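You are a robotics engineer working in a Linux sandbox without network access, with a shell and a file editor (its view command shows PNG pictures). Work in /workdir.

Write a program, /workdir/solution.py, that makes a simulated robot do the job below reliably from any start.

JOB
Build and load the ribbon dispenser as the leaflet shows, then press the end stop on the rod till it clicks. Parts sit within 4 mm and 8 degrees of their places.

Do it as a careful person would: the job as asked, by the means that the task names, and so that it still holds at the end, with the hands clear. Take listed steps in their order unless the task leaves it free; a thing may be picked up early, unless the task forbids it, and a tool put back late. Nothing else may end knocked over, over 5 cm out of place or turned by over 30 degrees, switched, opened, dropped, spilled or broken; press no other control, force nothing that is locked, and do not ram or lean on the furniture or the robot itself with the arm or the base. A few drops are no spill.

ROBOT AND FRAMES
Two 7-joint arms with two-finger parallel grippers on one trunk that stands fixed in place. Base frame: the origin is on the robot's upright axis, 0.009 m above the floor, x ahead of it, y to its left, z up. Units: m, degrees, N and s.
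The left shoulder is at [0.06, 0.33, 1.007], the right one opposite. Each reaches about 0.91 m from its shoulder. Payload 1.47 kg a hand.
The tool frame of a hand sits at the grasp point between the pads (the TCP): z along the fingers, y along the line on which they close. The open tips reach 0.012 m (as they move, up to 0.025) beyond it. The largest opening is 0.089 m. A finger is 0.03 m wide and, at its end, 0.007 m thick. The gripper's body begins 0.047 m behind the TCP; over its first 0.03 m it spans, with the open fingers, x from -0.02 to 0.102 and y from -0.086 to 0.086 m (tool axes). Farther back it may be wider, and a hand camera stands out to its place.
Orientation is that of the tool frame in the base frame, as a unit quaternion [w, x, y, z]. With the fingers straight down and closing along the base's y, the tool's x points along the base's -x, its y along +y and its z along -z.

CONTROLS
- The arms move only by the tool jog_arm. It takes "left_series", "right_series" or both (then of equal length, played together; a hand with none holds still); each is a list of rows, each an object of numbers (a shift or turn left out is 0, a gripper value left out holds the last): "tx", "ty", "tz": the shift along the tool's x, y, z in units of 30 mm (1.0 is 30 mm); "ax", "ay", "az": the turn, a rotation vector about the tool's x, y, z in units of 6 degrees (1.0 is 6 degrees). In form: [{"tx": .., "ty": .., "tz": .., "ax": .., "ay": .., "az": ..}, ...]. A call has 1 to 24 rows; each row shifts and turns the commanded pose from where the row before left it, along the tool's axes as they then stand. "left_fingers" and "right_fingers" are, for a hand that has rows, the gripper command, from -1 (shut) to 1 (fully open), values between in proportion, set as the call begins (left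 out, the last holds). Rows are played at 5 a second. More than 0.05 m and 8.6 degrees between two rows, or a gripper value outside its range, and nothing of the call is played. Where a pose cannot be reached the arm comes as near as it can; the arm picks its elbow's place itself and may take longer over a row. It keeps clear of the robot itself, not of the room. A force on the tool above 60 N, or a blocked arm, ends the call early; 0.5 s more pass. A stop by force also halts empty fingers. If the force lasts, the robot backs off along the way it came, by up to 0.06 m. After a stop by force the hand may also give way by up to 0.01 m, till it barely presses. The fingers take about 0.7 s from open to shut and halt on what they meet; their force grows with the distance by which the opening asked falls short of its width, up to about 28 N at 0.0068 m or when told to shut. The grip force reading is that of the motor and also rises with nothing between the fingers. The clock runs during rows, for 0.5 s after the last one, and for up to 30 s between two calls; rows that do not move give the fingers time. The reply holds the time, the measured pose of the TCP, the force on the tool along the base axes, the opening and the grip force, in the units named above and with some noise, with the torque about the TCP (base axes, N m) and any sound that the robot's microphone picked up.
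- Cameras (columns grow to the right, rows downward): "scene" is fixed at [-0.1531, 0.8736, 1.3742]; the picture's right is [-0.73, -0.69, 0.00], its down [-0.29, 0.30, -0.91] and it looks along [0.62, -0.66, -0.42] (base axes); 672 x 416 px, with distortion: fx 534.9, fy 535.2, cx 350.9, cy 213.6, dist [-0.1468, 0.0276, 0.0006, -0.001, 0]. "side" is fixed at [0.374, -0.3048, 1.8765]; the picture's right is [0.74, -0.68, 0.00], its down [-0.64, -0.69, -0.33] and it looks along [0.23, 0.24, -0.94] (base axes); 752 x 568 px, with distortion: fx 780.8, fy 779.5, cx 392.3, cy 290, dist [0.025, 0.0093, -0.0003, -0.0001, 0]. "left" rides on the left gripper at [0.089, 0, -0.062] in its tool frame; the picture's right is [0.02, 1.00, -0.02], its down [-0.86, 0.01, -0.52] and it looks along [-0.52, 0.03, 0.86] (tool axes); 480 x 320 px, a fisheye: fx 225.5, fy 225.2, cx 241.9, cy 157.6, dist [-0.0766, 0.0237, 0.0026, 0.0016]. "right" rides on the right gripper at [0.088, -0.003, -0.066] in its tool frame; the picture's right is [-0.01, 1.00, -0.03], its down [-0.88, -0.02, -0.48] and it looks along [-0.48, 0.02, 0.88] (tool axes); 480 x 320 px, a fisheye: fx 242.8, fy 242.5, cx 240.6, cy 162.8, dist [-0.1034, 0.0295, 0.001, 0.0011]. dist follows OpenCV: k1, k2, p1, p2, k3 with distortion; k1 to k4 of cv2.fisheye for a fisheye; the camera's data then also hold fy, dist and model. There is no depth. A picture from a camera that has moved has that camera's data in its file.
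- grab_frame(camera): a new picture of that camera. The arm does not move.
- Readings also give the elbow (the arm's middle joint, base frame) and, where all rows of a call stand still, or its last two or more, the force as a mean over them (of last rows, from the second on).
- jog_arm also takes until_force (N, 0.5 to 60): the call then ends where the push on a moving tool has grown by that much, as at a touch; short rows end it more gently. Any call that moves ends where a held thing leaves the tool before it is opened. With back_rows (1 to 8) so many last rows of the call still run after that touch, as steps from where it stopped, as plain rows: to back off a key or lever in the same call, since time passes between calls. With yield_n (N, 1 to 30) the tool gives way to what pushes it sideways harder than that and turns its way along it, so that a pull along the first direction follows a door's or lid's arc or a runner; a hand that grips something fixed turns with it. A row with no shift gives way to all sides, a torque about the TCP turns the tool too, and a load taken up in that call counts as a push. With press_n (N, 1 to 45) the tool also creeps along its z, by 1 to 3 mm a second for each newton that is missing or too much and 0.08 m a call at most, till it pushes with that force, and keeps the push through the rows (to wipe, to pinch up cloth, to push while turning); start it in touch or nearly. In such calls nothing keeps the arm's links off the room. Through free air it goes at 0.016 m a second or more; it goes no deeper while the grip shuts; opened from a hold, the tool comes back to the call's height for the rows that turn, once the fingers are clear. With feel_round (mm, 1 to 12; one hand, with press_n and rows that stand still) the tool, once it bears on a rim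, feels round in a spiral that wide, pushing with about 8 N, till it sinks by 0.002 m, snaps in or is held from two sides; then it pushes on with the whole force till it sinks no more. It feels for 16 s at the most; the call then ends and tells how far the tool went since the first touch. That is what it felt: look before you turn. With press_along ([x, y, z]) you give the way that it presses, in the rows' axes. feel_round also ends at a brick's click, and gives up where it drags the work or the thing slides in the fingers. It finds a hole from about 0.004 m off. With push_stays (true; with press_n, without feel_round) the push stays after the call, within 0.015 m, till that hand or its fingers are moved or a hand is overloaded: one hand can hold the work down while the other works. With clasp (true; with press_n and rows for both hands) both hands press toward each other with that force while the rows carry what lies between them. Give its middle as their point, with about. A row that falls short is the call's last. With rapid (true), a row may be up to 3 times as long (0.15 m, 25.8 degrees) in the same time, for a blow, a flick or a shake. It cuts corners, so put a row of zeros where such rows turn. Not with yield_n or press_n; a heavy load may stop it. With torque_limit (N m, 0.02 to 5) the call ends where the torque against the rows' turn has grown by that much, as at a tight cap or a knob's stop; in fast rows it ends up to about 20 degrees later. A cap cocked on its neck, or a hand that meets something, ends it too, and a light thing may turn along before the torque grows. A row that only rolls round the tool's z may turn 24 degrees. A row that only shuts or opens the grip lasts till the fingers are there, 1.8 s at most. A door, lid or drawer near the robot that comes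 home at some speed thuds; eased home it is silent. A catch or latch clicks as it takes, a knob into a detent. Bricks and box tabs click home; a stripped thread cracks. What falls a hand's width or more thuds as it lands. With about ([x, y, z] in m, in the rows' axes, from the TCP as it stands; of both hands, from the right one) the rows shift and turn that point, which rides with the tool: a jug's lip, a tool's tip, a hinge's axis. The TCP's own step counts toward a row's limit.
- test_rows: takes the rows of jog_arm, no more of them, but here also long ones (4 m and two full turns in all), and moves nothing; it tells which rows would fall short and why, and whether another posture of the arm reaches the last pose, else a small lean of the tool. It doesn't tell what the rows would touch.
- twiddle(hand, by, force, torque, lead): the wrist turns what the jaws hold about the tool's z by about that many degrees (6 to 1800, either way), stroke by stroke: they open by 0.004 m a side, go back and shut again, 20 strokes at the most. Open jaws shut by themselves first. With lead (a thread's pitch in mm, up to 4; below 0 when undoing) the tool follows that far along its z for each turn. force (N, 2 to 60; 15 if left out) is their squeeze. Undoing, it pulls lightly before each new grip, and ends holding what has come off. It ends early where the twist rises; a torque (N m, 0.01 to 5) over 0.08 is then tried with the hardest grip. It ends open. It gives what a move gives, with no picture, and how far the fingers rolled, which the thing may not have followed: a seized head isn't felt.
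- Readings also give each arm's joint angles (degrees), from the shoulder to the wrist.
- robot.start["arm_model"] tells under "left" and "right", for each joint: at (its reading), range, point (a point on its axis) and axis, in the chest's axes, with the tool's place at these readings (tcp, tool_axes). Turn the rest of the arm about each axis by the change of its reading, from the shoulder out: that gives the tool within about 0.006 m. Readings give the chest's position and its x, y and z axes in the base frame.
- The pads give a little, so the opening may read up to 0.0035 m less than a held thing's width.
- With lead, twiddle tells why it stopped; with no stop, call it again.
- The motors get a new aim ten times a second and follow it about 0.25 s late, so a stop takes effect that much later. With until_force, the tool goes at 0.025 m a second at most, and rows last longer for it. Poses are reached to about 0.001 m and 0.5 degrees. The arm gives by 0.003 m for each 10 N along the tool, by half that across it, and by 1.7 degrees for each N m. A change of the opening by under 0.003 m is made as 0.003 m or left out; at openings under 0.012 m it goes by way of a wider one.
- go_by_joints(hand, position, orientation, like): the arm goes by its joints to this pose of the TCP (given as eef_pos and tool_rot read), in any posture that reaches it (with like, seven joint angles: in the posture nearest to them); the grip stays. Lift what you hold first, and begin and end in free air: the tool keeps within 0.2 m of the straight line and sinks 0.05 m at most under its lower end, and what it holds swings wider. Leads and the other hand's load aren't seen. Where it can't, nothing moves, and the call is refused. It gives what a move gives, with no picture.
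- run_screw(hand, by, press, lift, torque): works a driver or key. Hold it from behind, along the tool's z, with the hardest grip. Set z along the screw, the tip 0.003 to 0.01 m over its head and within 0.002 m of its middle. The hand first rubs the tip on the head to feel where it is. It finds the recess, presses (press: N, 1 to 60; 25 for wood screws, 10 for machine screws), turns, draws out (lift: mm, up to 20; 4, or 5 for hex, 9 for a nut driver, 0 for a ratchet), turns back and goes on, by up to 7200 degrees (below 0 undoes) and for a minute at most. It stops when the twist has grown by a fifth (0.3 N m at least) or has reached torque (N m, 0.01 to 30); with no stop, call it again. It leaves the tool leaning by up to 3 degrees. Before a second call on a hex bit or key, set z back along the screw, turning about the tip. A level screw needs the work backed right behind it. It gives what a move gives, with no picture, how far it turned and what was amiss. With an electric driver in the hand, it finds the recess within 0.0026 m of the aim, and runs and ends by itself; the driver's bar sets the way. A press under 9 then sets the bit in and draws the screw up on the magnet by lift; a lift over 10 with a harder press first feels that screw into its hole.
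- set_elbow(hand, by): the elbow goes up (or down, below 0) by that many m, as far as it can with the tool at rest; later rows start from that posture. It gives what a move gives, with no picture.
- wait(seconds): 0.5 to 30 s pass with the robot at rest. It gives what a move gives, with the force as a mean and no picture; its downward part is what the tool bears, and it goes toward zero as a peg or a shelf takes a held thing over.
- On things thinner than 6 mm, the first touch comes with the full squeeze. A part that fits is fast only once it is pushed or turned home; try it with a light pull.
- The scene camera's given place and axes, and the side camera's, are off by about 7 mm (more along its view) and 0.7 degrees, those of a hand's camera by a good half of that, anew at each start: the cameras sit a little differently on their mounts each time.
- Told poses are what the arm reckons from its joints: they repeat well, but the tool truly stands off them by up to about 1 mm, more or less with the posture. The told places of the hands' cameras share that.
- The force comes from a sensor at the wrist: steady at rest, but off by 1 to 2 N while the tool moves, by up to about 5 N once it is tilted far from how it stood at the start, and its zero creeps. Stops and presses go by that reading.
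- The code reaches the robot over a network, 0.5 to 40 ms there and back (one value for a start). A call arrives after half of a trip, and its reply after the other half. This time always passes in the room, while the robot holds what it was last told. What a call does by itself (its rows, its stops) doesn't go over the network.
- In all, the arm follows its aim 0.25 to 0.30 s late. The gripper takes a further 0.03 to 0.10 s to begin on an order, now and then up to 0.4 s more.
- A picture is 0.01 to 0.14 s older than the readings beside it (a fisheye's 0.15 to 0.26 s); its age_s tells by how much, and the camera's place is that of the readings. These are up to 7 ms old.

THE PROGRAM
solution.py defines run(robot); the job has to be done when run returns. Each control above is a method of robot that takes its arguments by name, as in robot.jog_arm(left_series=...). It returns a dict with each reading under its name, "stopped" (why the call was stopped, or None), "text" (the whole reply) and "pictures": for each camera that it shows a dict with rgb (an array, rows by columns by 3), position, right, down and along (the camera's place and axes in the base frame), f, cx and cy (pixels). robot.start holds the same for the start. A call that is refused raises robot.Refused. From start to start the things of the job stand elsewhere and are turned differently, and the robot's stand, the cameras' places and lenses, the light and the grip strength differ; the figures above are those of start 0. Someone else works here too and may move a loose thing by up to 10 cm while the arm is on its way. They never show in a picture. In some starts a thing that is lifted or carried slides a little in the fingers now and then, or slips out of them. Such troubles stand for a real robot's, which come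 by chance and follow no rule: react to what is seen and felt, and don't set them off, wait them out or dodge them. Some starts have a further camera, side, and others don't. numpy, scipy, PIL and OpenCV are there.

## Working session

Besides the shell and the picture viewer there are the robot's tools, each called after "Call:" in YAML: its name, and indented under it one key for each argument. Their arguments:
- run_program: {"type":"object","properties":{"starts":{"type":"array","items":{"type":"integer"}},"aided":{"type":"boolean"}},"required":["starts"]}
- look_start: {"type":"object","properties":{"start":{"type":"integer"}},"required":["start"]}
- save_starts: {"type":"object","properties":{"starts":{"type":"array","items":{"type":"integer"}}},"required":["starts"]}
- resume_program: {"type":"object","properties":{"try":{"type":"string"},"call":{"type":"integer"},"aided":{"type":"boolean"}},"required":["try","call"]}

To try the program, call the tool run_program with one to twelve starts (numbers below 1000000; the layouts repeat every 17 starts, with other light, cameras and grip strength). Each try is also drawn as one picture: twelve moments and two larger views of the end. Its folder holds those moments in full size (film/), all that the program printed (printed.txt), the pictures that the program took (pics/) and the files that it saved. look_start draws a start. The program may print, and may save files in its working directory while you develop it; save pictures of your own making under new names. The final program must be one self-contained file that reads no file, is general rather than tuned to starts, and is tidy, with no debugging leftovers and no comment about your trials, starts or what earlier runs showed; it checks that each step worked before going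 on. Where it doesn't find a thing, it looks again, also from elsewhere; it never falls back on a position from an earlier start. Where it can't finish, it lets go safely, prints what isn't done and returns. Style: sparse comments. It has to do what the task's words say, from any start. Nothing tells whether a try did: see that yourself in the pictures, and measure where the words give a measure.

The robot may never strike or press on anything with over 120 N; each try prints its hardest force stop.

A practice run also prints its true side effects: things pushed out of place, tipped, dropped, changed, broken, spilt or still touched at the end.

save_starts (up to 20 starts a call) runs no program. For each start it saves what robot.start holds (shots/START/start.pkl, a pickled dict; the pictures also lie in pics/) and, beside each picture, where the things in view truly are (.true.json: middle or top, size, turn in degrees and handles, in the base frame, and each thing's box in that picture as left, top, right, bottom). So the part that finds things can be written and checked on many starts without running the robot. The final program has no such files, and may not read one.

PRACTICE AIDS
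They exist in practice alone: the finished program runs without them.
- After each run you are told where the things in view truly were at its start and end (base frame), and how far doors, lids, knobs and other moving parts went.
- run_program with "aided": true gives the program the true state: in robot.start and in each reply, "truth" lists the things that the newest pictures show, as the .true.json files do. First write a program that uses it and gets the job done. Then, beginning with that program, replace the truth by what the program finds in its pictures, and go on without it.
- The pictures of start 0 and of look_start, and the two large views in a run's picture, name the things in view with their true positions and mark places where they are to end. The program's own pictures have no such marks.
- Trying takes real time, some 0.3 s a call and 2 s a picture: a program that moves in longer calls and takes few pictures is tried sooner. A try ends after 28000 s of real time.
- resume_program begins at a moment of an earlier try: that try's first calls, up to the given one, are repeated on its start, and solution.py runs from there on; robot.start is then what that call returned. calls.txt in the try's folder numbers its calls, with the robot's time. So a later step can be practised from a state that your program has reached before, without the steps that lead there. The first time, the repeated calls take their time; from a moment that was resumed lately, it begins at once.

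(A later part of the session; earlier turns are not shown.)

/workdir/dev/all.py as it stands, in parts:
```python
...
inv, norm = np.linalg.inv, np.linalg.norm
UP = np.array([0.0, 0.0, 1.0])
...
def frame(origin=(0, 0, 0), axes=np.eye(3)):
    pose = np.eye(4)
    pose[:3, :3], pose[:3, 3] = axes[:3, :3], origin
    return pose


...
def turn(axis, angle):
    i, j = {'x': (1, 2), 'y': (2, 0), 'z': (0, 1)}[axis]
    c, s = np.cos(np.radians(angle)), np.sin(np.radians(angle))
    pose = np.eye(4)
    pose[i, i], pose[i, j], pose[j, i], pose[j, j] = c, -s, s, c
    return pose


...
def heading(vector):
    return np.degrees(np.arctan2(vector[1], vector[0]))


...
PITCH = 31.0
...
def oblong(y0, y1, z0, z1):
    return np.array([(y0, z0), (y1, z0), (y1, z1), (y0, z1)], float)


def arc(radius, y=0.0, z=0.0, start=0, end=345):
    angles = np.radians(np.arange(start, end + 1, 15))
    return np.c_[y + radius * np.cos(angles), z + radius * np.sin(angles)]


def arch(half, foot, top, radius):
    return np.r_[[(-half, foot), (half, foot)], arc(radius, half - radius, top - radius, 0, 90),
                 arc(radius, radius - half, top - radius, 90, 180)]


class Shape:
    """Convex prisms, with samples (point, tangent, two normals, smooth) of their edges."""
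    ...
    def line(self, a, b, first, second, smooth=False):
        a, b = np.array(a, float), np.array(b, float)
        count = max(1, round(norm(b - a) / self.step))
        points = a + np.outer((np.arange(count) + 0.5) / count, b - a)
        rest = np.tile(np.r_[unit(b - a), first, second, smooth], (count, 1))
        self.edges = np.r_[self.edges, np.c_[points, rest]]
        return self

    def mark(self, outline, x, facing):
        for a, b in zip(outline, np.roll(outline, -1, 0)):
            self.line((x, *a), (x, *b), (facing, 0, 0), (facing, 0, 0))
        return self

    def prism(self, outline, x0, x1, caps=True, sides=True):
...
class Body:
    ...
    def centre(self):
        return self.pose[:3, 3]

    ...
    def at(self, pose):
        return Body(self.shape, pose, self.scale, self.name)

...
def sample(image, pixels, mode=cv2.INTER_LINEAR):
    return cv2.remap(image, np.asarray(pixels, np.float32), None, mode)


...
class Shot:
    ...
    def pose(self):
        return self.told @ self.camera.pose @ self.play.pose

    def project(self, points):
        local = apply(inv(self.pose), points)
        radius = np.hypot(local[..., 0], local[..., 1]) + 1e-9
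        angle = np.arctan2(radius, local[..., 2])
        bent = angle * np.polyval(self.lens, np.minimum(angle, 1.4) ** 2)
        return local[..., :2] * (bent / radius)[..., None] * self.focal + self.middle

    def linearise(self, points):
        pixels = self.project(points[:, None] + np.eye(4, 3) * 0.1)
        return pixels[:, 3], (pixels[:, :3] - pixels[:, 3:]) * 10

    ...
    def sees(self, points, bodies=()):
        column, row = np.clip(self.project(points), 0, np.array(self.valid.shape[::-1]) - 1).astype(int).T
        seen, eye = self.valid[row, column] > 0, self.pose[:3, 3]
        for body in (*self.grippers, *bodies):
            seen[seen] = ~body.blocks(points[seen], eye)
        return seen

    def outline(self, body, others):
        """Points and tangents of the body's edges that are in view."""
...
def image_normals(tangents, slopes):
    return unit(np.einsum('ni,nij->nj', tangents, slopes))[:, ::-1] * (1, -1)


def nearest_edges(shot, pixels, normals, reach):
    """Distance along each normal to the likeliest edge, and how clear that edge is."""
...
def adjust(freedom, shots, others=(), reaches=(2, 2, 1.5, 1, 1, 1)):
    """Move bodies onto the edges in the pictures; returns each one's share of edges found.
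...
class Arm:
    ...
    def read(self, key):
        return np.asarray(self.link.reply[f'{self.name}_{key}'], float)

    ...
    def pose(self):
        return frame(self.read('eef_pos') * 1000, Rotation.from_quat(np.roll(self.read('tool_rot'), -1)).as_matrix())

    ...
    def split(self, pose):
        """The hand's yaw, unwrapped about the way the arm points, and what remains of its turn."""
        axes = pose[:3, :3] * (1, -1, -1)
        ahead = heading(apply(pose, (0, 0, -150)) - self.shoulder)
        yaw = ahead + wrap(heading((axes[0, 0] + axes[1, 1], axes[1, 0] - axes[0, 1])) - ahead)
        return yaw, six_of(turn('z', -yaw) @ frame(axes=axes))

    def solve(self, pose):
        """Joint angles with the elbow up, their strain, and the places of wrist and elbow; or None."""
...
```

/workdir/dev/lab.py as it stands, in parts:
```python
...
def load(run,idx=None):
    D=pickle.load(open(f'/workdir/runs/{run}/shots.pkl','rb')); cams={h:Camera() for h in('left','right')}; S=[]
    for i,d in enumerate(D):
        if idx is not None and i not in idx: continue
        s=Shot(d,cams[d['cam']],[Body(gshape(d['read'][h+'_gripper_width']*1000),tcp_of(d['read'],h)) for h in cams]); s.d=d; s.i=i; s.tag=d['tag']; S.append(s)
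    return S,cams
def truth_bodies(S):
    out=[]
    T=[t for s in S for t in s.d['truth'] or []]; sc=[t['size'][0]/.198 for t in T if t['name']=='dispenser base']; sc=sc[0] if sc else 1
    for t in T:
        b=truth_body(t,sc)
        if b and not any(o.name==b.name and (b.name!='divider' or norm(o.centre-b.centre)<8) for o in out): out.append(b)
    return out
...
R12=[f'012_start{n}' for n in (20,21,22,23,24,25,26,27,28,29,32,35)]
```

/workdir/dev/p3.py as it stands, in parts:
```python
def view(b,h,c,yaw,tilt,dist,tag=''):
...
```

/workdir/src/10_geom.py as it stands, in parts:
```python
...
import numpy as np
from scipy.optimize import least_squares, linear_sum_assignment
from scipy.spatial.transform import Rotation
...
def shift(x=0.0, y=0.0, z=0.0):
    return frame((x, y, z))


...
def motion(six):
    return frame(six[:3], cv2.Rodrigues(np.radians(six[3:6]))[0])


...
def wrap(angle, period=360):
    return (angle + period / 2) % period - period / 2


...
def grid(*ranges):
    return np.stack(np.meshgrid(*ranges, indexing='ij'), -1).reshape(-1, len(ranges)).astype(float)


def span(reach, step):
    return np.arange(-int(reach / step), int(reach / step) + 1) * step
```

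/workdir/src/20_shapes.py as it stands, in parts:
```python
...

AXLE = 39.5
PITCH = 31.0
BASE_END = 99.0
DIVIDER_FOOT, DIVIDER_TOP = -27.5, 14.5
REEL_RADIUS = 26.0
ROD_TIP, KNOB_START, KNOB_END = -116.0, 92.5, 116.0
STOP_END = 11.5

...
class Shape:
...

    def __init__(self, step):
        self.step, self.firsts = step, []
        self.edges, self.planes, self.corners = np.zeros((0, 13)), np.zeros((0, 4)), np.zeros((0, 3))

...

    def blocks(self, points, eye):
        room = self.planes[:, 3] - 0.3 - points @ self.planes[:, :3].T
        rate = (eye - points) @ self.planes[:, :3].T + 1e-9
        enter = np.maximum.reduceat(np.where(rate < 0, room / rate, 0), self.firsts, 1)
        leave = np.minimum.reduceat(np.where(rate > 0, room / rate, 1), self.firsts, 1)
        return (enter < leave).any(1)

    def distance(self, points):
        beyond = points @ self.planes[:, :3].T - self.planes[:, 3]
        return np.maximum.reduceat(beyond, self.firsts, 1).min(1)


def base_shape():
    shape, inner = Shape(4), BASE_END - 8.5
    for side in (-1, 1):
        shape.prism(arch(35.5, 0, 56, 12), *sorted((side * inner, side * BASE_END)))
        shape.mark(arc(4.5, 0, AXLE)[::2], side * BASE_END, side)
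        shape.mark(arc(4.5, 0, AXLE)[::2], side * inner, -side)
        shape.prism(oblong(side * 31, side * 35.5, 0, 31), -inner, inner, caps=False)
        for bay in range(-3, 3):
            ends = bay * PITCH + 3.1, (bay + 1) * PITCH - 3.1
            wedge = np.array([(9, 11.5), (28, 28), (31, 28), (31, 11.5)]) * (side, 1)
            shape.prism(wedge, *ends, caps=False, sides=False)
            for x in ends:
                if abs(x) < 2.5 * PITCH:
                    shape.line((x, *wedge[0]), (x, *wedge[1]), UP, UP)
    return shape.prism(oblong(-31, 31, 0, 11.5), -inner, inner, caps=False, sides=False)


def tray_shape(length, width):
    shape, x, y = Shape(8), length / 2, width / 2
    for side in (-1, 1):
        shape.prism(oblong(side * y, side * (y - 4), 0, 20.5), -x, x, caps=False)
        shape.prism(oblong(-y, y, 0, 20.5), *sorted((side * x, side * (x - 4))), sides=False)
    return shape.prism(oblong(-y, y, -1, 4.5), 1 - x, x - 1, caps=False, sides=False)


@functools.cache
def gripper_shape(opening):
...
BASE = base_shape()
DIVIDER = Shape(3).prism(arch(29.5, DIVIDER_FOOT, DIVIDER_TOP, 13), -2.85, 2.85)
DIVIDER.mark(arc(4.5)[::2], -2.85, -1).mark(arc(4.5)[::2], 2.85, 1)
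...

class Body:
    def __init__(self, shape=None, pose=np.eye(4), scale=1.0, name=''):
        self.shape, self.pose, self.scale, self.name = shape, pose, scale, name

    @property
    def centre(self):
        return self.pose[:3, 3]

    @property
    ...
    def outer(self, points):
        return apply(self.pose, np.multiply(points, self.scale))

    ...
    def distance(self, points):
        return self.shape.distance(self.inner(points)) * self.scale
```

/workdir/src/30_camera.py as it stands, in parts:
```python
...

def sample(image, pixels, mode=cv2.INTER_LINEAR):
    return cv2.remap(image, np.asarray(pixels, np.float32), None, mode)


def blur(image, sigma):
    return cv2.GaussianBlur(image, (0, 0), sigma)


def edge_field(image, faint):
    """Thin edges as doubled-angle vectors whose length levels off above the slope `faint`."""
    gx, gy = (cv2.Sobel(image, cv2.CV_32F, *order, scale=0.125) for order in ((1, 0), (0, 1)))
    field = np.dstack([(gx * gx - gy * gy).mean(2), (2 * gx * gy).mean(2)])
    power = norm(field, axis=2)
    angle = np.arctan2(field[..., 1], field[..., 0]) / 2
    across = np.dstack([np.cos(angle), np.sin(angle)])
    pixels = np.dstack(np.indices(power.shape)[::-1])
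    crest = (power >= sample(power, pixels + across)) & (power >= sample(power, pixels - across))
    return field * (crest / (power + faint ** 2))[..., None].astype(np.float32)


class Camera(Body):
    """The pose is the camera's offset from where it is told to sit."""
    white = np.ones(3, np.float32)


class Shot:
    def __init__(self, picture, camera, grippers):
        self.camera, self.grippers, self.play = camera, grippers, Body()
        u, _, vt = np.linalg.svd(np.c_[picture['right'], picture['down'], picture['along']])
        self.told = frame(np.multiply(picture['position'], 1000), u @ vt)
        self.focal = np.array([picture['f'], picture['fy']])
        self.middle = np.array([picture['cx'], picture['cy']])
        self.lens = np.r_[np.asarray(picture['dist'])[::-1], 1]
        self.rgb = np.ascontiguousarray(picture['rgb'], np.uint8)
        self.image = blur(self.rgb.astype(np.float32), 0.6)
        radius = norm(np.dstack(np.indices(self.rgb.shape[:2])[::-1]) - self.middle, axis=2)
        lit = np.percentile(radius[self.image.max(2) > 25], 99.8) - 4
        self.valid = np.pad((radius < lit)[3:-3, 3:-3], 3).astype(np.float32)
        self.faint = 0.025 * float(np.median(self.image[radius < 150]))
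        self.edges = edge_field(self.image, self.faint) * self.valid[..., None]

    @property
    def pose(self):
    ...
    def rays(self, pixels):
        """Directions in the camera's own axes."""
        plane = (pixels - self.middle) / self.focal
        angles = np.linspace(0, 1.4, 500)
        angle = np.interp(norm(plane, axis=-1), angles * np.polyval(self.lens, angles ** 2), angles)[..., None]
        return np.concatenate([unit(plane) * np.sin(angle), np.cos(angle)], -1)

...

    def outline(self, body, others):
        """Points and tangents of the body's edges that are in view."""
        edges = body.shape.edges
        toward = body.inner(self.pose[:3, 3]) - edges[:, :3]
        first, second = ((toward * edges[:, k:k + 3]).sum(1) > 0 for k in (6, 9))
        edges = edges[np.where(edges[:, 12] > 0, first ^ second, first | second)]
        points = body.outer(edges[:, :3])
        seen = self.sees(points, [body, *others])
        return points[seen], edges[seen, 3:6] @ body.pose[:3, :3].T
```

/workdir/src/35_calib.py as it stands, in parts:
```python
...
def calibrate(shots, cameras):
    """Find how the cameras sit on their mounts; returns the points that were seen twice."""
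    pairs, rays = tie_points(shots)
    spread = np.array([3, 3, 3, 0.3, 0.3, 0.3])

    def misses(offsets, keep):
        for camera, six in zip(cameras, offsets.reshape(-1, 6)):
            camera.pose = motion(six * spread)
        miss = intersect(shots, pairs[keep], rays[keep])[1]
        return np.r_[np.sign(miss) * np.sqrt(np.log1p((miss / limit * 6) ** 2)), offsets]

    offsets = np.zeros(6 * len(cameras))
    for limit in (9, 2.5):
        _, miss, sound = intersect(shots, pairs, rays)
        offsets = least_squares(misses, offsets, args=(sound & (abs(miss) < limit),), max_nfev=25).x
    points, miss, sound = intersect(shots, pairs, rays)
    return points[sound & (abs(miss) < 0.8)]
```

View /workdir/v/a.png

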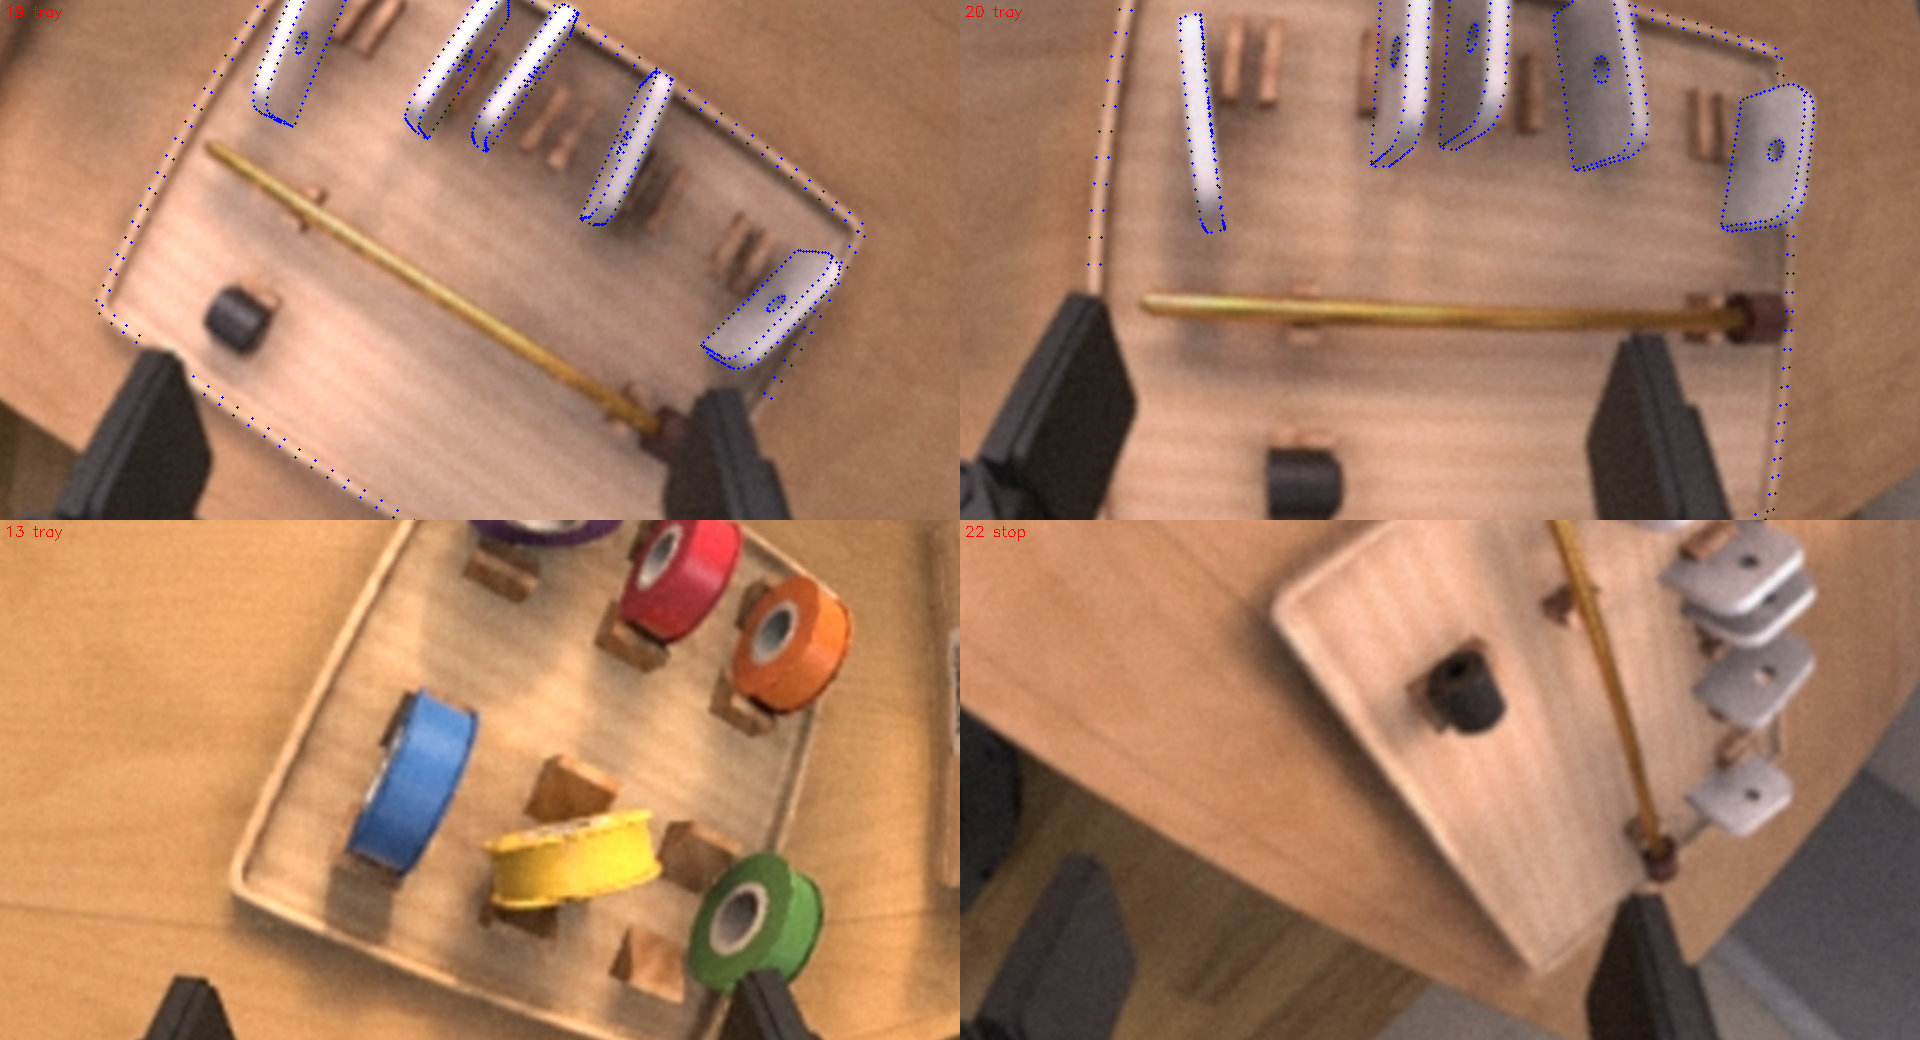

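```bash
cd /workdir; sed -i 's/spread = np.array(\[3, 3, 3, 0.3, 0.3, 0.3\])/spread = np.array([3, 3, 6, 0.35, 0.35, 0.35])/' src/35_calib.py
cat > dev/dims.py <<'E'
exec(open('/workdir/dev/lab.py').read())
def mk_base(p):
    shape, inner = Shape(4), p['inner']
    for side in (-1, 1):
        shape.prism(arch(p['W'], 0, p['H'], p['r']), *sorted((side * inner, side * p['end'])))
        shape.mark(arc(p['hr'], 0, p['axle'])[::2], side * p['end'], side)
        shape.mark(arc(p['hr'], 0, p['axle'])[::2], side * inner, -side)
        shape.prism(oblong(side * p['wi'], side * p['wo'], 0, p['wh']), -inner, inner, caps=False)
        for bay in range(-3, 3):
            ends = bay * p['pitch'] + p['slot'], (bay + 1) * p['pitch'] - p['slot']
            wedge = np.array([(12, p['z12']), (27, p['z27']), (31, p['z27']), (31, p['z12'])]) * (side, 1)
            shape.prism(wedge, *ends, caps=False, sides=False)
            for x in ends:
                if abs(x) < 2.5 * PITCH: shape.line((x, *wedge[0]), (x, *wedge[1]), UP, UP)
    return shape.prism(oblong(-31, 31, 0, 11.5), -inner, inner, caps=False, sides=False)
def mk_div(p): return Shape(3).prism(arch(p['w'],p['foot'],p['top'],p['r']),-p['t'],p['t']).mark(arc(p['hr'])[::2],-p['t'],-1).mark(arc(p['hr'])[::2],p['t'],1)
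def mk_reel(p): return Shape(3).prism(arc(p['r']),-p['t'],p['t']).mark(arc(p['c']),-p['t'],-1).mark(arc(p['c']),p['t'],1).mark(arc(p['b']),-p['t'],-1).mark(arc(p['b']),p['t'],1)
def mk_rod(p): return Shape(4).prism(arc(p['r']),-112,p['k0'],caps=False).prism(arc(p['R']),p['k0'],116).prism(arc(1.5),p['tip'],p['tip']+.5,sides=False)
def mk_stop(p): return Shape(2.5).prism(arc(p['r']),-p['t'],p['t'])
def mk_tray(p):
    shape, x, y = Shape(8), p['x'], p['y']
    for side in (-1, 1):
        shape.prism(oblong(side * y, side * (y - p['t']), 0, p['h']), -x, x, caps=False)
        shape.prism(oblong(-y, y, 0, p['h']), *sorted((side * x, side * (x - p['t']))), sides=False)
    return shape.prism(oblong(-y, y, -1, 4.5), 1 - x, x - 1, caps=False, sides=False)
K={'base':(mk_base,dict(inner=90.5,end=99,W=35.5,H=56,r=12,hr=4.5,axle=39.5,wi=31,wo=35.5,wh=31,pitch=31,slot=3.1,z12=13,z27=26)),
 'divider':(mk_div,dict(w=29.5,foot=-27.5,top=14.5,r=13,t=2.85,hr=4.5)),'reel':(mk_reel,dict(r=26,t=8.75,c=14,b=10)),
 'rod':(mk_rod,dict(r=3.5,R=10.5,k0=93,tip=-116)),'stop':(mk_stop,dict(r=10.5,t=11.5)),'reel tray':(mk_tray,dict(x=91,y=105.5,t=4,h=12.5)),'divider tray':(mk_tray,dict(x=134.5,y=105.5,t=4,h=12.5))}
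kind=lambda b:'reel' if b.name in 'red orange yellow green blue purple'.split() else b.name
D=[]
for run in ('013_start21','013_start26','013_start27','004_start14'):
    S,cams=load(run); V=S[:-3]+S[-1:] if run[2]=='3' else S
    calibrate(V,list(cams.values())); B=truth_bodies(V); tr=[b for b in B if b.name=='divider tray'][0]
    for b in B:
        b.shape=K[kind(b)][0](K[kind(b)][1]); b.c0=b.centre.copy()
    for b in B:
        b.V=sorted([s for s in V if s.sees(b.centre[None])[0]],key=lambda s:norm(s.pose[:3,3]-b.centre))[:8]
        if kind(b) in('reel','rod','stop'):
            res=[]
            for y in (range(0,180,20) if kind(b)=='reel' else heading(tr.axis)+np.array([0,180])):
                c=b.at(frame(b.centre,turn('z',y))); res.append((adjust({c:[1,1,1,0,1,10]},b.V,[o for o in B if o is not b],(3,2,2,1,1))[0],c.pose))
            b.pose=max(res,key=lambda r:r[0])[1]
    adjust({**{b:[2,2,2,0,0,3,0] for b in B},**{c:[3,3,3,.3,.3,.3] for c in cams.values()},**{s.play:[.4,.4,.4,.05,.05,.05] for s in V}},V,B,(2,1,1,1))
    D.append((V,B))
for k,(mk,p) in K.items():
    for it in range(8):
        sh=mk(p); names=list(p); dP=np.stack([(mk({**p,n:p[n]+1e-7}).edges[:,:3]-sh.edges[:,:3])/1e-7 for n in names],-1)
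        from scipy.spatial import cKDTree; tree=cKDTree(sh.edges[:,:3]); n=len(names); A=np.eye(n)*.5; v=np.zeros(n); Q=[]
        for V,B in D:
            for b in B:
                if kind(b)!=k: continue
                b.shape=sh; Q+=adjust({b:[2,2,2,0,0,3,0]},b.V,B,(1,1)); a=np.eye(n+3)*1e-6; w=np.zeros(n+3)
                for s in b.V:
                    P,T=s.outline(b,[o for o in B if o is not b])
                    if len(P)<3: continue
                    uv,sl=s.linearise(P); nn=image_normals(T,sl); m,c=nearest_edges(s,uv,nn,1.2); g=np.einsum('nij,nj->ni',sl,nn)@b.pose[:3,:3]
                    J=np.c_[np.einsum('ni,nik->nk',g,dP[tree.query(b.inner(P))[1]]),g]; W=J.T*c/(1+m*m/1.5)**2; a+=W@J; w+=W@m
                X=a[:n,n:]@inv(a[n:,n:]); A+=a[:n,:n]-X@a[n:,:n]; v+=w[:n]-X@w[n:]
        for nme,d in zip(names,np.linalg.solve(A,v)): p[nme]+=d*1.3
    print(k,{n:round(float(x),1) for n,x in p.items()},np.round([min(Q),np.mean(Q)],2),'dz',np.array([np.mean([b.centre[2]-b.c0[2] for b in B if kind(b)==k]) for V,B in D]))
E
python dev/dims.py
```

```text
base {'inner': 89.6, 'end': 99.5, 'W': 35.5, 'H': 53.8, 'r': 11.8, 'hr': 4.4, 'axle': 37.4, 'wi': 31.0, 'wo': 35.3, 'wh': 28.6, 'pitch': 30.9, 'slot': 3.0, 'z12': 12.3, 'z27': 26.4} [0.69 0.73] dz [1.92 1.72 1.26 1.95]
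divider {'w': 29.2, 'foot': -27.1, 'top': 14.3, 'r': 11.6, 't': 3.1, 'hr': 5.3} [0.65 0.73] dz [ 0.22  0.01  0.56 -0.18]
reel {'r': 25.7, 't': 8.6, 'c': 14.0, 'b': 10.1} [0.59 0.68] dz [-0.43 -0.57 -0.97 -1.41]
rod {'r': 3.6, 'R': 10.1, 'k0': 95.5, 'tip': -114.3} [0.71 0.74] dz [ 1.33  0.38  0.5  -0.08]
stop {'r': 10.7, 't': 10.1} [0.68 0.69] dz [ 0.01 -0.65 -0.67 -1.04]
reel tray {'x': 91.2, 'y': 105.8, 't': 3.8, 'h': 11.9} [0.66 0.73] dz [ 0.5  -0.01  0.02  0.78]
divider tray {'x': 134.3, 'y': 105.5, 't': 3.8, 'h': 8.1} [0.68 0.75] dz [4.42 3.65 3.72 4.1 ]
```

```bash
cd /workdir; python - <<'E'
import re
s=open('src/20_shapes.py').read()
s=s.replace('''AXLE = 39.5
PITCH = 31.0
BASE_END = 99.0
DIVIDER_FOOT, DIVIDER_TOP = -27.5, 14.5
REEL_RADIUS = 26.0
ROD_TIP, KNOB_START, KNOB_END = -116.0, 92.5, 116.0
STOP_END = 11.5''','''AXLE = 39.1
PITCH = 31.0
BASE_END = 99.3
DIVIDER_FOOT, DIVIDER_TOP = -27.2, 14.3
REEL_RADIUS = 25.8
ROD_TIP, KNOB_START, KNOB_END = -114.5, 95.5, 116.0
STOP_END = 10.2''')
a=s.index('def base_shape'); b=s.index('@functools.cache')
s=s[:a]+'''def base_shape():
    shape, inner = Shape(4), 89.8
    for side in (-1, 1):
        shape.prism(arch(35.5, 1.5, 55.5, 12), *sorted((side * inner, side * BASE_END)))
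        shape.mark(arc(4.4, 0, AXLE)[::2], side * BASE_END, side)
        shape.mark(arc(4.4, 0, AXLE)[::2], side * inner, -side)
        shape.prism(oblong(side * 31, side * 35.3, 1.5, 30.3), -inner, inner, caps=False)
        wedge = np.array([(11, 13), (27, 28.1), (31, 28.1), (31, 13)]) * (side, 1)
        for bay in range(-3, 3):
            ends = bay * PITCH + 3, (bay + 1) * PITCH - 3
            shape.prism(wedge, *ends, caps=False, sides=False)
            for x in ends:
                if abs(x) < 2.5 * PITCH:
                    shape.line((x, *wedge[0]), (x, *wedge[1]), UP, UP)
    return shape.prism(oblong(-31, 31, 1.5, 12), -inner, inner, caps=False, sides=False)


def tray_shape(x, y):
    shape = Shape(8)
    for side in (-1, 1):
        shape.prism(oblong(side * y, side * (y - 3.8), 1, 12), -x, x, caps=False)
        shape.prism(oblong(-y, y, 1, 12), *sorted((side * x, side * (x - 3.8))), sides=False)
    return shape.prism(oblong(-y, y, 0, 4.5), 1 - x, x - 1, caps=False, sides=False)


'''+s[b:]
a=s.index('DIVIDER = '); b=s.index('class Body')
s=s[:a]+'''DIVIDER = Shape(3).prism(arch(29.3, DIVIDER_FOOT, DIVIDER_TOP, 11.6), -3, 3)
DIVIDER.mark(arc(5.2)[::2], -3, -1).mark(arc(5.2)[::2], 3, 1)
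REEL = Shape(3).prism(arc(REEL_RADIUS), -8.7, 8.7).mark(arc(14), -8.7, -1).mark(arc(14), 8.7, 1)
ROD = Shape(4).prism(arc(3.6), ROD_TIP + 3, KNOB_START, caps=False).prism(arc(10.3), KNOB_START, KNOB_END)
ROD.prism(arc(1.5)[::2], ROD_TIP, ROD_TIP + 0.5, sides=False)
STOP = Shape(2.5).prism(arc(10.6), -STOP_END, STOP_END)
TRAYS = tray_shape(91.2, 105.7), tray_shape(134.3, 105.7)


'''+s[b:]
open('src/20_shapes.py','w').write(s)
E
cat >> dev/lab.py <<'E'
R13=['013_start21','013_start26','013_start27']
def survey(run):
    S,cams=load(run,list(range(13))+[15,16,17,21] if run[:3]=='012' else list(range(25)))
    f=f'/tmp/cal_{run}.pkl'
    try: P,cloud=pickle.load(open(f,'rb'))
    except Exception: cloud=calibrate(S,list(cams.values())); P=[c.pose for c in cams.values()]; pickle.dump((P,cloud),open(f,'wb'))
    for c,p in zip(cams.values(),P): c.pose=p
    return S,cams,cloud
E
cat > /tmp/a.py <<'E'
exec(open('/workdir/dev/lab.py').read())
def hsv(c): return cv2.cvtColor(np.float32(c).reshape(-1,1,3)/255,cv2.COLOR_RGB2HSV)[:,0]
for run in R12+R13[:1]:
    S,cams,cloud=survey(run); B=truth_bodies(S); z0=[b for b in B if b.name=='base'][0].centre[2]
    near=cloud[(cloud[:,0]>450)&(cloud[:,0]<820)&(abs(cloud[:,1])<650)&(cloud[:,2]>600)&(cloud[:,2]<860),2]
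    lf=cloud[(cloud[:,0]>780)&(cloud[:,0]<1200)&(cloud[:,2]>z0+70)&(cloud[:,2]<z0+300)&(abs(cloud[:,1])<650)]
    print(run[-2:],np.percentile(near,[10,20,30,50])-z0,len(lf))
    for h,c in cams.items():
        V=[s for s in S if s.camera is c]
        px=np.vstack([cv2.dilate(s.image,np.ones((7,7)))[tuple(s.project(lf[s.sees(lf)]).astype(int).T[::-1])] for s in V]); w=np.median(px/px.mean(1,keepdims=True),0)
        out=f'   {h[0]} {w} '
        for n in 'red orange yellow green blue purple divider rod stop base table'.split():
            px=[]
            for s in V:
                for b in B:
                    if b.name==n or n=='table' and b.name=='base':
                        P=b.outer({'divider':[(0,10,8),(0,-10,8),(0,18,-8),(0,-18,-8)],'rod':[(x,0,0) for x in range(-90,80,20)],'stop':[(0,0,0),(5,0,0),(-5,0,0)],'base':[(x,0,12) for x in range(-60,60,20)],'table':[(0,70,0),(0,-70,0),(130,0,0),(-130,0,0)]}.get(n,[(0,0,21),(0,15,15),(0,-15,15)]))
                        P=P[s.sees(P,[o for o in B if o is not b])]
                        if len(P) and norm(s.pose[:3,3]-b.centre)<450: px.append(sample(s.image,s.project(P)[None])[0]/w/s.faint*.025*100)
            if px and (h=='left' or n in 'orange divider rod stop base table'.split()): q=hsv(np.median(np.vstack(px),0))[0]; out+=f'{n[:3]} {q[0]:.0f}/{q[1]*100:.0f}/{q[2]*255:.0f} '
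        print(out)
E
python /tmp/a.py
```

```text
20 [-1.12  2.17  3.99 11.5 ] 673
   l [1.02 1.02 0.95] red 348/50/104 ora 26/39/97 yel 41/42/111 gre 112/38/97 blu 204/39/93 pur 259/31/102 div 225/4/90 rod 28/23/116 sto 297/2/35 bas 31/25/124 tab 34/30/122 
   r [1.07 0.97 0.97] ora 357/46/99 div 349/5/101 rod 32/23/116 sto 239/5/43 bas 28/22/132 tab 32/25/128 
21 [-2.01  3.14  8.33 17.33] 355
   l [1.01 1.03 0.96] red 12/59/118 ora 31/78/155 yel 46/40/106 gre 93/28/94 blu 193/30/91 pur 282/33/105 div 43/13/92 bas 43/32/147 tab 33/30/121 
   r [1.1  1.02 0.87] ora 33/88/175 div 39/8/134 rod 42/32/146 sto 35/11/46 bas 43/38/146 tab 33/35/118 
22 [-3.69  2.78  5.63 14.35] 417
   l [1.08 1.03 0.89] red 7/61/143 ora 28/78/173 yel 49/70/184 gre 97/29/112 blu 221/60/144 pur 354/29/113 div 34/16/113 rod 38/41/140 sto 35/20/52 bas 40/39/177 tab 26/33/132 
   r [1.07 1.02 0.92] ora 29/85/136 div 35/15/120 rod 38/42/135 sto 9/6/60 bas 39/39/159 tab 27/33/121 
23 [-1.27  2.25  4.94 16.4 ] 484
   l [1.05 1.03 0.92] red 13/42/111 ora 43/57/115 yel 48/51/113 gre 105/34/97 blu 134/9/82 pur 297/28/98 div 41/7/99 rod 41/52/102 sto 27/19/37 bas 41/33/132 tab 36/41/122 
   r [1.33 0.93 0.74] ora 23/62/127 div 21/21/119 rod 38/53/132 sto 12/24/50 bas 35/36/157 tab 29/45/149 
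24 [ 0.47  3.41  6.32 15.72] 800
   l [1.03 1.03 0.94] red 354/58/148 ora 26/38/128 yel 52/28/132 gre 95/25/113 blu 193/24/103 pur 298/15/116 div 23/2/100 rod 33/26/136 sto 308/1/46 bas 35/24/158 tab 34/33/107 
   r [1.02 1.02 0.96] div 16/2/129 rod 34/21/139 sto 229/7/55 bas 34/22/157 tab 33/32/104 
25 [-4.06 -0.52  2.54  8.76] 409
   l [1.03 1.01 0.96] red 16/37/118 ora 37/68/139 yel 51/53/138 gre 112/26/113 blu 169/18/85 pur 317/24/105 div 45/9/85 rod 44/29/114 sto 48/26/36 bas 43/34/147 tab 45/41/118 
   r [1.01 1.03 0.96] ora 31/62/149 div 47/8/117 rod 44/29/123 sto 27/6/47 bas 43/28/145 tab 46/35/115 
26 [-3.97 -0.74  0.93  7.37] 70
   l [1.09 1.03 0.88] red 9/52/122 ora 27/66/168 yel 47/57/107 gre 110/26/95 blu 151/19/96 pur 356/31/104 bas 39/42/149 tab 20/37/150 
   r [1.03 1.04 0.93] ora 30/65/133 div 44/9/108 rod 39/30/112 sto 99/2/43 bas 36/34/132 tab 17/31/140 
27 [-3.93  2.5   6.46 15.04] 766
   l [1.1  0.99 0.91] red 0/49/121 ora 29/55/126 yel 68/58/164 gre 96/38/103 blu 197/31/100 pur 321/34/118 div 37/12/123 rod 34/37/144 sto 29/23/51 bas 40/29/142 tab 36/42/111 
   r [1.05 0.96 1.  ] div 31/12/137 rod 27/29/153 sto 22/13/66 bas 31/30/152 tab 29/37/88 
28 [-9.23 -3.72 -1.61  2.87] 355
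   l [1.01 0.99 0.99] red 354/57/122 ora 26/78/185 yel 49/60/130 gre 98/28/97 blu 221/65/151 pur 335/9/98 div 13/7/118 rod 37/35/140 sto 255/5/42 bas 37/37/139 tab 35/38/119 
   r [0.98 1.   1.02] ora 24/70/183 div 37/18/108 rod 34/31/124 sto 224/11/62 bas 33/31/141 tab 27/29/124 
29 [ 0.73  4.72  9.88 17.72] 250
   l [1.05 0.98 0.96] red 347/56/113 ora 19/64/151 yel 41/60/155 gre 79/24/88 blu 197/31/85 pur 14/26/90 bas 31/38/177 tab 29/33/122 
   r [1.04 1.03 0.93] ora 22/71/183 div 22/14/138 rod 33/36/161 sto 17/9/52 bas 31/38/181 tab 25/29/123 
32 [-3.72  1.08  4.28 12.82] 258
   l [1.02 0.99 0.99] red 3/30/60 ora 23/53/135 yel 36/26/96 gre 103/27/83 blu 216/50/106 pur 320/16/65 div 58/3/61 rod 34/25/82 bas 33/25/110 tab 30/28/126 
   r [1.05 1.02 0.94] ora 23/55/124 div 37/11/88 rod 35/23/103 sto 25/4/38 bas 36/25/117 tab 27/28/121 
35 [-1.06  2.53  4.92 11.54] 449
   l [1.05 1.01 0.94] red 345/51/105 ora 20/48/146 yel 39/41/132 gre 108/23/102 blu 201/39/96 pur 267/42/97 div 22/9/93 sto 20/12/33 bas 30/21/139 tab 22/29/114 
   r [1.04 0.99 0.97] div 26/6/104 rod 33/18/117 sto 227/7/52 bas 29/21/143 tab 23/26/124 
21 [-2.06  4.63 11.39 21.17] 1769
   l [1.01 1.03 0.96] red 10/53/123 ora 32/76/163 yel 51/45/118 gre 74/17/84 blu 204/32/96 pur 281/34/108 div 42/8/118 rod 41/33/138 sto 42/22/40 bas 42/32/148 tab 32/29/122 
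   r [1.1  1.02 0.88] ora 33/88/175 div 42/6/138 rod 42/39/132 sto 26/12/51 bas 44/38/154 tab 31/37/120 
```

```bash
cd /workdir; python - <<'E'
s=open('src/20_shapes.py').read()
s=s.replace('''    def blocks(self, points, eye):
        room''','''    @functools.cached_property
    def flesh(self):
        """Points well inside, where the part shows its colour."""
        low, high = self.corners.min(0), self.corners.max(0)
        points = grid(*(span(reach, 5) for reach in np.maximum(-low, high)))
        return points[(self.distance(points) < -2.5) & (norm(points[:, 1:], axis=1) >= self.bore)]

    def blocks(self, points, eye):
        room''')
s=s.replace('''    def __init__(self, step):
        self.step, self.firsts = step, []''','''    def __init__(self, step, bore=0.0):
        self.step, self.bore, self.firsts = step, bore, []''')
s=s.replace('DIVIDER = Shape(3)','DIVIDER = Shape(3, bore=8)').replace('REEL = Shape(3)','REEL = Shape(3, bore=17)')
open('src/20_shapes.py','w').write(s)
s=open('src/30_camera.py').read()
s=s.replace('''def sample(''','''HUES = {'red': 357, 'orange': 25, 'yellow': 48, 'green': 115, 'blue': 215, 'purple': 285}


def sample(''').replace('''def edge_field''','''def step_up(value, width):
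    return 0.5 + 0.5 * np.tanh(value / width)


def edge_field''')
s=s.replace('''    white = np.ones(3, np.float32)
''','''    white, wood = np.ones(3, np.float32), 0.3
''')
s=s.replace('''* self.valid[..., None]
''','''* self.valid[..., None]
        self.soft_edges = blur(self.edges, 1.5) * 3.5
''')
s=s.replace('''    def outline(self''','''    def tones(self, pixels):
        """Hue, saturation and brightness against the picture's median, with the cast taken out."""
        hsv = cv2.cvtColor(sample(self.image, pixels) / self.camera.white / self.level, cv2.COLOR_RGB2HSV)
        return np.moveaxis(hsv, 2, 0)

    def tint(self, name, pixels):
        """How much the pixels look like the named part, from 0 to 1."""
        (hue, saturation, value), wood = self.tones(pixels), self.camera.wood
        if name == 'divider':
            return step_up(0.65 * wood - saturation, 0.25 * wood) * step_up(value - 0.55, 0.15)
        if name == 'stop':
            return step_up(0.1 + 0.6 * wood - saturation, 0.12) * step_up(0.65 - value, 0.15)
        wanted = HUES.get(name, 40)
        width, least = (16, wood + 0.13) if 10 < wanted < 60 else (20, 0.35) if name == 'red' else (45, 0.15)
        return np.exp(-(wrap(hue - wanted) / width) ** 4) * step_up(saturation - least, 0.1)

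    def outline(self''')
s=s.replace('''        self.faint = 0.025 * float(np.median(self.image[radius < 150]))
''','''        self.level = float(np.median(self.image[radius < 150])) + 1
        self.faint = 0.025 * self.level
''')
open('src/30_camera.py','w').write(s)
E
cat > src/45_find.py <<'E'
def is_tinted(body):
    return body.shape in (DIVIDER, REEL, ROD, STOP)


def flesh_in_view(body, shot, others):
    points = body.outer(body.shape.flesh[::1 + len(body.shape.flesh) // 50])
    return points[shot.sees(points, others)]


def tint_of(body, shots, others):
    total, count = 0.0, 1e-6
    for shot in shots:
        points = flesh_in_view(body, shot, others)
        if len(points):
            total, count = total + shot.tint(body.name, shot.project(points[None])).sum(), count + len(points)
    return total / count


def scatter(body, spread, shots, others, count=500):
    """Try many small moves of the body and keep the one that suits the pictures best."""
    moves = np.random.default_rng(0).uniform(-1, 1, (count, 6)) * spread[:6]
    moves[0] = 0
    poses = np.c_[Rotation.from_rotvec(moves[:, 3:], degrees=True).as_matrix() - np.eye(3), moves[:, :3, None]]
    changes = (body.pose[:3, :3] @ poses).reshape(count, 12)

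    def moved(shot, points):
        pixels, slopes = shot.linearise(points)
        levers = np.c_[body.inner(points) * body.scale, np.ones(len(points))]
        flows = np.einsum('nij,nk->iknj', slopes, levers).reshape(12, -1)
        return pixels + (changes @ flows).reshape(count, -1, 2), slopes

    edges, tints = [np.zeros((count, 1))], [np.zeros((count, 1))]
    for shot in shots:
        points, tangents = shot.outline(body, others)
        if len(points):
            stride = 1 + len(points) // 150
            pixels, slopes = moved(shot, points[::stride])
            x, y = image_normals(tangents[::stride], slopes).T
            field = sample(shot.soft_edges, pixels)
            edges.append(field[..., 0] * (x * x - y * y) + field[..., 1] * 2 * x * y)
        if is_tinted(body) and len(points := flesh_in_view(body, shot, others)):
            tints.append(shot.tint(body.name, moved(shot, points)[0]))
    body.pose = body.pose @ motion(moves[np.argmax(np.hstack(edges).mean(1) + np.hstack(tints).mean(1))])


def best_views(point, shots, count=6):
    seeing = [shot for shot in shots if shot.sees(point[None])[0]]
    return sorted(seeing, key=lambda shot: norm(shot.pose[:3, 3] - point))[:count]


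def fit(body, spread, shots, others=()):
    """A copy of the body moved onto the pictures, with a rating of the match from 0 to 1."""
    others = [other for other in others if other is not body and norm(other.centre - body.centre) < 200]
    body, spread = body.at(body.pose), np.array(spread, float)
    for share in (1, 0.4):
        scatter(body, spread * share, shots, others)
    body.rating = adjust({body: spread}, shots, others)[0]
    if is_tinted(body):
        body.rating *= min(1.0, 0.4 + tint_of(body, shots, others))
    return body


def best_of(bodies):
    return max(bodies, key=lambda body: body.rating)


class Layers:
    """What several pictures agree on in level planes above the table."""
    CELL, CORNER, SIZE = 2.0, np.array([350.0, -768.0]), (288, 768)

    def __init__(self, shots):
        self.shots, self.cache, self.strokes = shots, {}, {}
        for shot in shots:
            rows, columns = np.nonzero(norm(shot.edges, axis=2) > 0.3)
            pixels, doubled = np.c_[columns, rows], shot.edges[rows, columns] @ (1, 1j)
            tangent = 0.5j * np.sqrt(doubled / abs(doubled))
            half = np.c_[tangent.real, tangent.imag]
            self.strokes[shot] = shot.rays(np.array([pixels - half, pixels + half])) @ shot.pose[:3, :3].T, abs(doubled)

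    def cover(self, shot, height):
        """Each cell's pixel in the picture, and the picture's weight there."""
        coarse = grid(*(np.arange(1.5, size, 4) for size in self.SIZE)) * self.CELL + self.CORNER
        points = np.c_[coarse, np.full(len(coarse), height)]
        weight = shot.sees(points) * (300 / np.maximum(norm(points - shot.pose[:3, 3], axis=1), 280)) ** 3
        planes = np.c_[shot.project(points), weight].reshape(self.SIZE[0] // 4, -1, 3).astype(np.float32)
        planes = cv2.resize(planes, self.SIZE[::-1])
        return planes[..., :2], planes[..., 2]

    def edge_map(self, shot, height):
        (rays, strength), eye = self.strokes[shot], shot.pose[:3, 3]
        a, b = (eye[:2] + rays[..., :2] * (height - eye[2]) / np.minimum(rays[..., 2:], -0.01) - self.CORNER) / self.CELL
        cells, stroke = np.round((a + b) / 2).astype(int), (b - a) @ (1, 1j)
        inside = ((cells >= 0) & (cells < self.SIZE)).all(1)
        field = np.zeros(self.SIZE, np.complex64)
        np.add.at(field, tuple(cells[inside].T), (strength * stroke ** 2 / (abs(stroke) + 1e-9))[inside])
        return blur(field.view(np.float32).reshape(*self.SIZE, 2), 0.9).view(np.complex64)[..., 0] * 2

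    def spectrum(self, name, height):
        if (name, height) not in self.cache:
            total, weights = 0.0, 0.5
            for shot in self.shots:
                pixels, weight = self.cover(shot, height)
                layer = self.edge_map(shot, height) if name == 'edges' else np.sqrt(shot.tint(name, pixels))
                total, weights = total + layer * weight, weights + weight
            self.cache[name, height] = fft.fft2((total / weights) ** (1 if name == 'edges' else 3))
        return self.cache[name, height]

    def candidates(self, body, yaws, count, apart):
        """The likeliest places for a body that keeps its height and attitude."""
        edges, up = body.shape.edges, body.pose[2, :3]
        first, second = edges[:, 6:9] @ up, edges[:, 9:12] @ up
        edges = edges[(abs(edges[:, 3:6] @ up) < 0.75)
                      & np.where(edges[:, 12] > 0, first * second < 0, np.maximum(first, second) > 0.6)]
        groups = [('edges', body.outer(edges[:, :3]), (edges[:, 3:6] @ body.pose[:2, :3].T @ (1, 1j)) ** 2, 4)]
        if is_tinted(body):
            groups.append((body.name, body.outer(body.shape.flesh), np.ones(len(body.shape.flesh)), 12))
        best, best_yaw = np.full(self.SIZE, -np.inf), np.zeros(self.SIZE)
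        for yaw in yaws:
            spin, product = np.exp(1j * np.radians(yaw)), 0.0
            for name, points, weights, thickness in groups:
                cells = np.round((points - body.centre)[:, :2] @ (1, 1j) * spin / self.CELL)
                levels = np.round((points[:, 2] - body.centre[2]) / thickness) * thickness + round(body.centre[2])
                for height in np.unique(levels):
                    kernel, here = np.zeros(self.SIZE, np.complex64), levels == height
                    np.add.at(kernel, (cells.real[here].astype(int), cells.imag[here].astype(int)),
                              weights[here] * (spin ** 2 if name == 'edges' else 1) / len(points))
                    product = product + self.spectrum(name, height) * fft.fft2(kernel).conj()
            score = fft.ifft2(product).real
            best_yaw[score > best], best = yaw, np.maximum(best, score)
        found = []
        for _ in range(count):
            cell = np.unravel_index(np.argmax(best), self.SIZE)
            place = shift(*(self.CORNER + np.array(cell) * self.CELL), body.centre[2])
            found.append(body.at(place @ turn('z', best_yaw[cell]) @ frame(axes=body.pose)))
            found[-1].rating = best[cell]
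            cv2.circle(best, (int(cell[1]), int(cell[0])), round(apart / self.CELL), -1.0, -1)
        return found


E
sed -i 's/^from scipy.optimize/from scipy import fft\nfrom scipy.optimize/' src/10_geom.py
sed -i "s/        self.shape, self.pose, self.scale, self.name = shape, pose, scale, name/        self.shape, self.pose, self.scale, self.name, self.rating = shape, pose, scale, name, 0.0/" src/20_shapes.py
cat > /tmp/a.py <<'E'
exec(open('/workdir/dev/lab.py').read())
for run in (R12+R13)[int(sys.argv[1])::2]:
    S,cams,cloud=survey(run); B=truth_bodies(S); tb={b.name:b for b in B}
    near=cloud[(cloud[:,0]>450)&(cloud[:,0]<820)&(abs(cloud[:,1])<650)&(cloud[:,2]>600)&(cloud[:,2]<860),2]; z=np.percentile(near,25)-3
    V=[s for s in S if s.tag=='survey']; t=time.time(); Ly=Layers(V); out=f'{run[1:3]}_{run[-2:]} dz {z-tb["base"].centre[2]:.0f}'
    for sh,n in ((BASE,'base'),(TRAYS[0],'reel tray'),(TRAYS[1],'divider tray')):
        C=Ly.candidates(Body(sh,shift(z=z),1,n),range(0,180,3),4,15)
        F=[fit(c,[4,4,6,0,0,2,3],best_views(c.centre,V)) for c in C]; b=best_of(F)
        out+=f' | {np.array([c.rating*100 for c in C[:3]]).astype(int)}{np.array([c.rating*100 for c in F]).astype(int)} {(b.centre-tb[n].centre).round(0)} {b.scale/tb[n].scale:.3f}'
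    print(out,round(time.time()-t))
E
export OMP_NUM_THREADS=1; python /tmp/a.py 0 > /tmp/o0 2>&1 & OMP_NUM_THREADS=1 python /tmp/a.py 1; wait; cat /tmp/o0
```

```text
12_21 dz 2 | [31 21 20][55 40 32 32] [ 0. -1.  2.] 0.994 | [54 41 35][66 54 52 47] [-0. -2. -0.] 1.005 | [55 35 34][64 48 45 45] [0. 0. 1.] 1.000 4
12_23 dz 1 | [29 25 24][59 40 36 38] [-0.  1.  1.] 1.009 | [42 36 35][66 52 49 44] [ 1.  1. -4.] 1.026 | [46 31 30][61 55 51 51] [ 0. -4. -4.] 1.021 4
12_25 dz -2 | [30 22 21][52 44 41 40] [ 0. -2. -1.] 1.012 | [47 35 34][57 42 48 43] [ 1. -2. -5.] 1.021 | [43 34 34][52 42 38 45] [-0. -1. -3.] 1.026 3
12_27 dz 1 | [34 21 21][56 40 41 35] [-0. -1.  2.] 0.998 | [43 28 27][60 38 40 49] [ 0. -1.  2.] 1.004 | [41 29 27][48 51 36 38] [-103.  576.   -0.] 1.006 3
12_29 dz 4 | [29 21 21][63 50 38 49] [ 0. -0.  2.] 1.001 | [45 37 35][61 60 54 44] [ 1. -1.  1.] 1.003 | [42 30 27][65 41 56 40] [ 1. -5.  1.] 1.012 3
12_35 dz 1 | [30 23 19][54 39 42 30] [3. 0. 1.] 1.007 | [48 36 35][61 50 48 45] [ 3.  4. -1.] 1.000 | [48 32 30][60 43 42 39] [ 1.  0. -5.] 1.023 3
13_26 dz -1 | [27 20 19][70 49 49 40] [ 0. -0.  1.] 0.994 | [40 33 26][56 64 41 53] [-108. -555.   -2.] 1.005 | [35 24 24][71 44 42 48] [ 0. -1. -0.] 1.002 3
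12_20 dz 0 | [30 22 21][60 40 40 34] [ 2. -1.  2.] 0.998 | [44 32 31][59 49 51 43] [ 2.  1. -5.] 1.020 | [43 32 29][60 42 47 54] [ 2. -0. -6.] 1.029 4
12_22 dz 2 | [36 24 22][62 47 49 36] [1. 1. 1.] 1.000 | [55 41 37][61 57 49 48] [ 3. -1.  1.] 0.986 | [57 35 34][63 49 49 50] [-1.  1.  4.] 0.997 4
12_24 dz 2 | [32 25 20][62 44 43 34] [1. 0. 1.] 0.997 | [49 36 34][62 53 44 46] [0. 1. 2.] 1.001 | [48 33 31][61 48 41 41] [ 2.  0. -0.] 1.002 4
12_26 dz -3 | [31 24 21][65 46 46 37] [-0. -1.  0.] 0.995 | [46 35 29][57 50 42 42] [ 2.  2. -7.] 1.008 | [40 28 28][61 41 48 41] [-1. -4. -4.] 1.012 3
12_28 dz -6 | [33 23 21][54 39 41 39] [-1.  2. -2.] 0.996 | [52 37 36][61 47 54 47] [-1.  0. -2.] 0.989 | [48 32 31][58 43 44 50] [-1. -1. -4.] 0.990 3
12_32 dz -0 | [30 21 18][54 43 42 36] [-1.  1.  4.] 0.983 | [55 37 33][61 56 51 42] [-3. -1.  1.] 0.984 | [47 33 33][64 40 46 50] [-0.  4.  5.] 0.977 3
13_21 dz 5 | [24 18 18][65 28 46 36] [ 1. -0.  1.] 0.996 | [41 30 28][67 50 54 48] [-0. -0. -0.] 1.001 | [42 27 26][56 47 49 44] [ 2. -1. -3.] 1.003 3
13_27 dz 3 | [27 19 18][62 45 45 34] [0. 0. 1.] 0.996 | [38 24 24][66 43 45 48] [-0.  1. -1.] 1.006 | [36 26 24][55 53 46 46] [ 1.  1. -0.] 0.999 3
```

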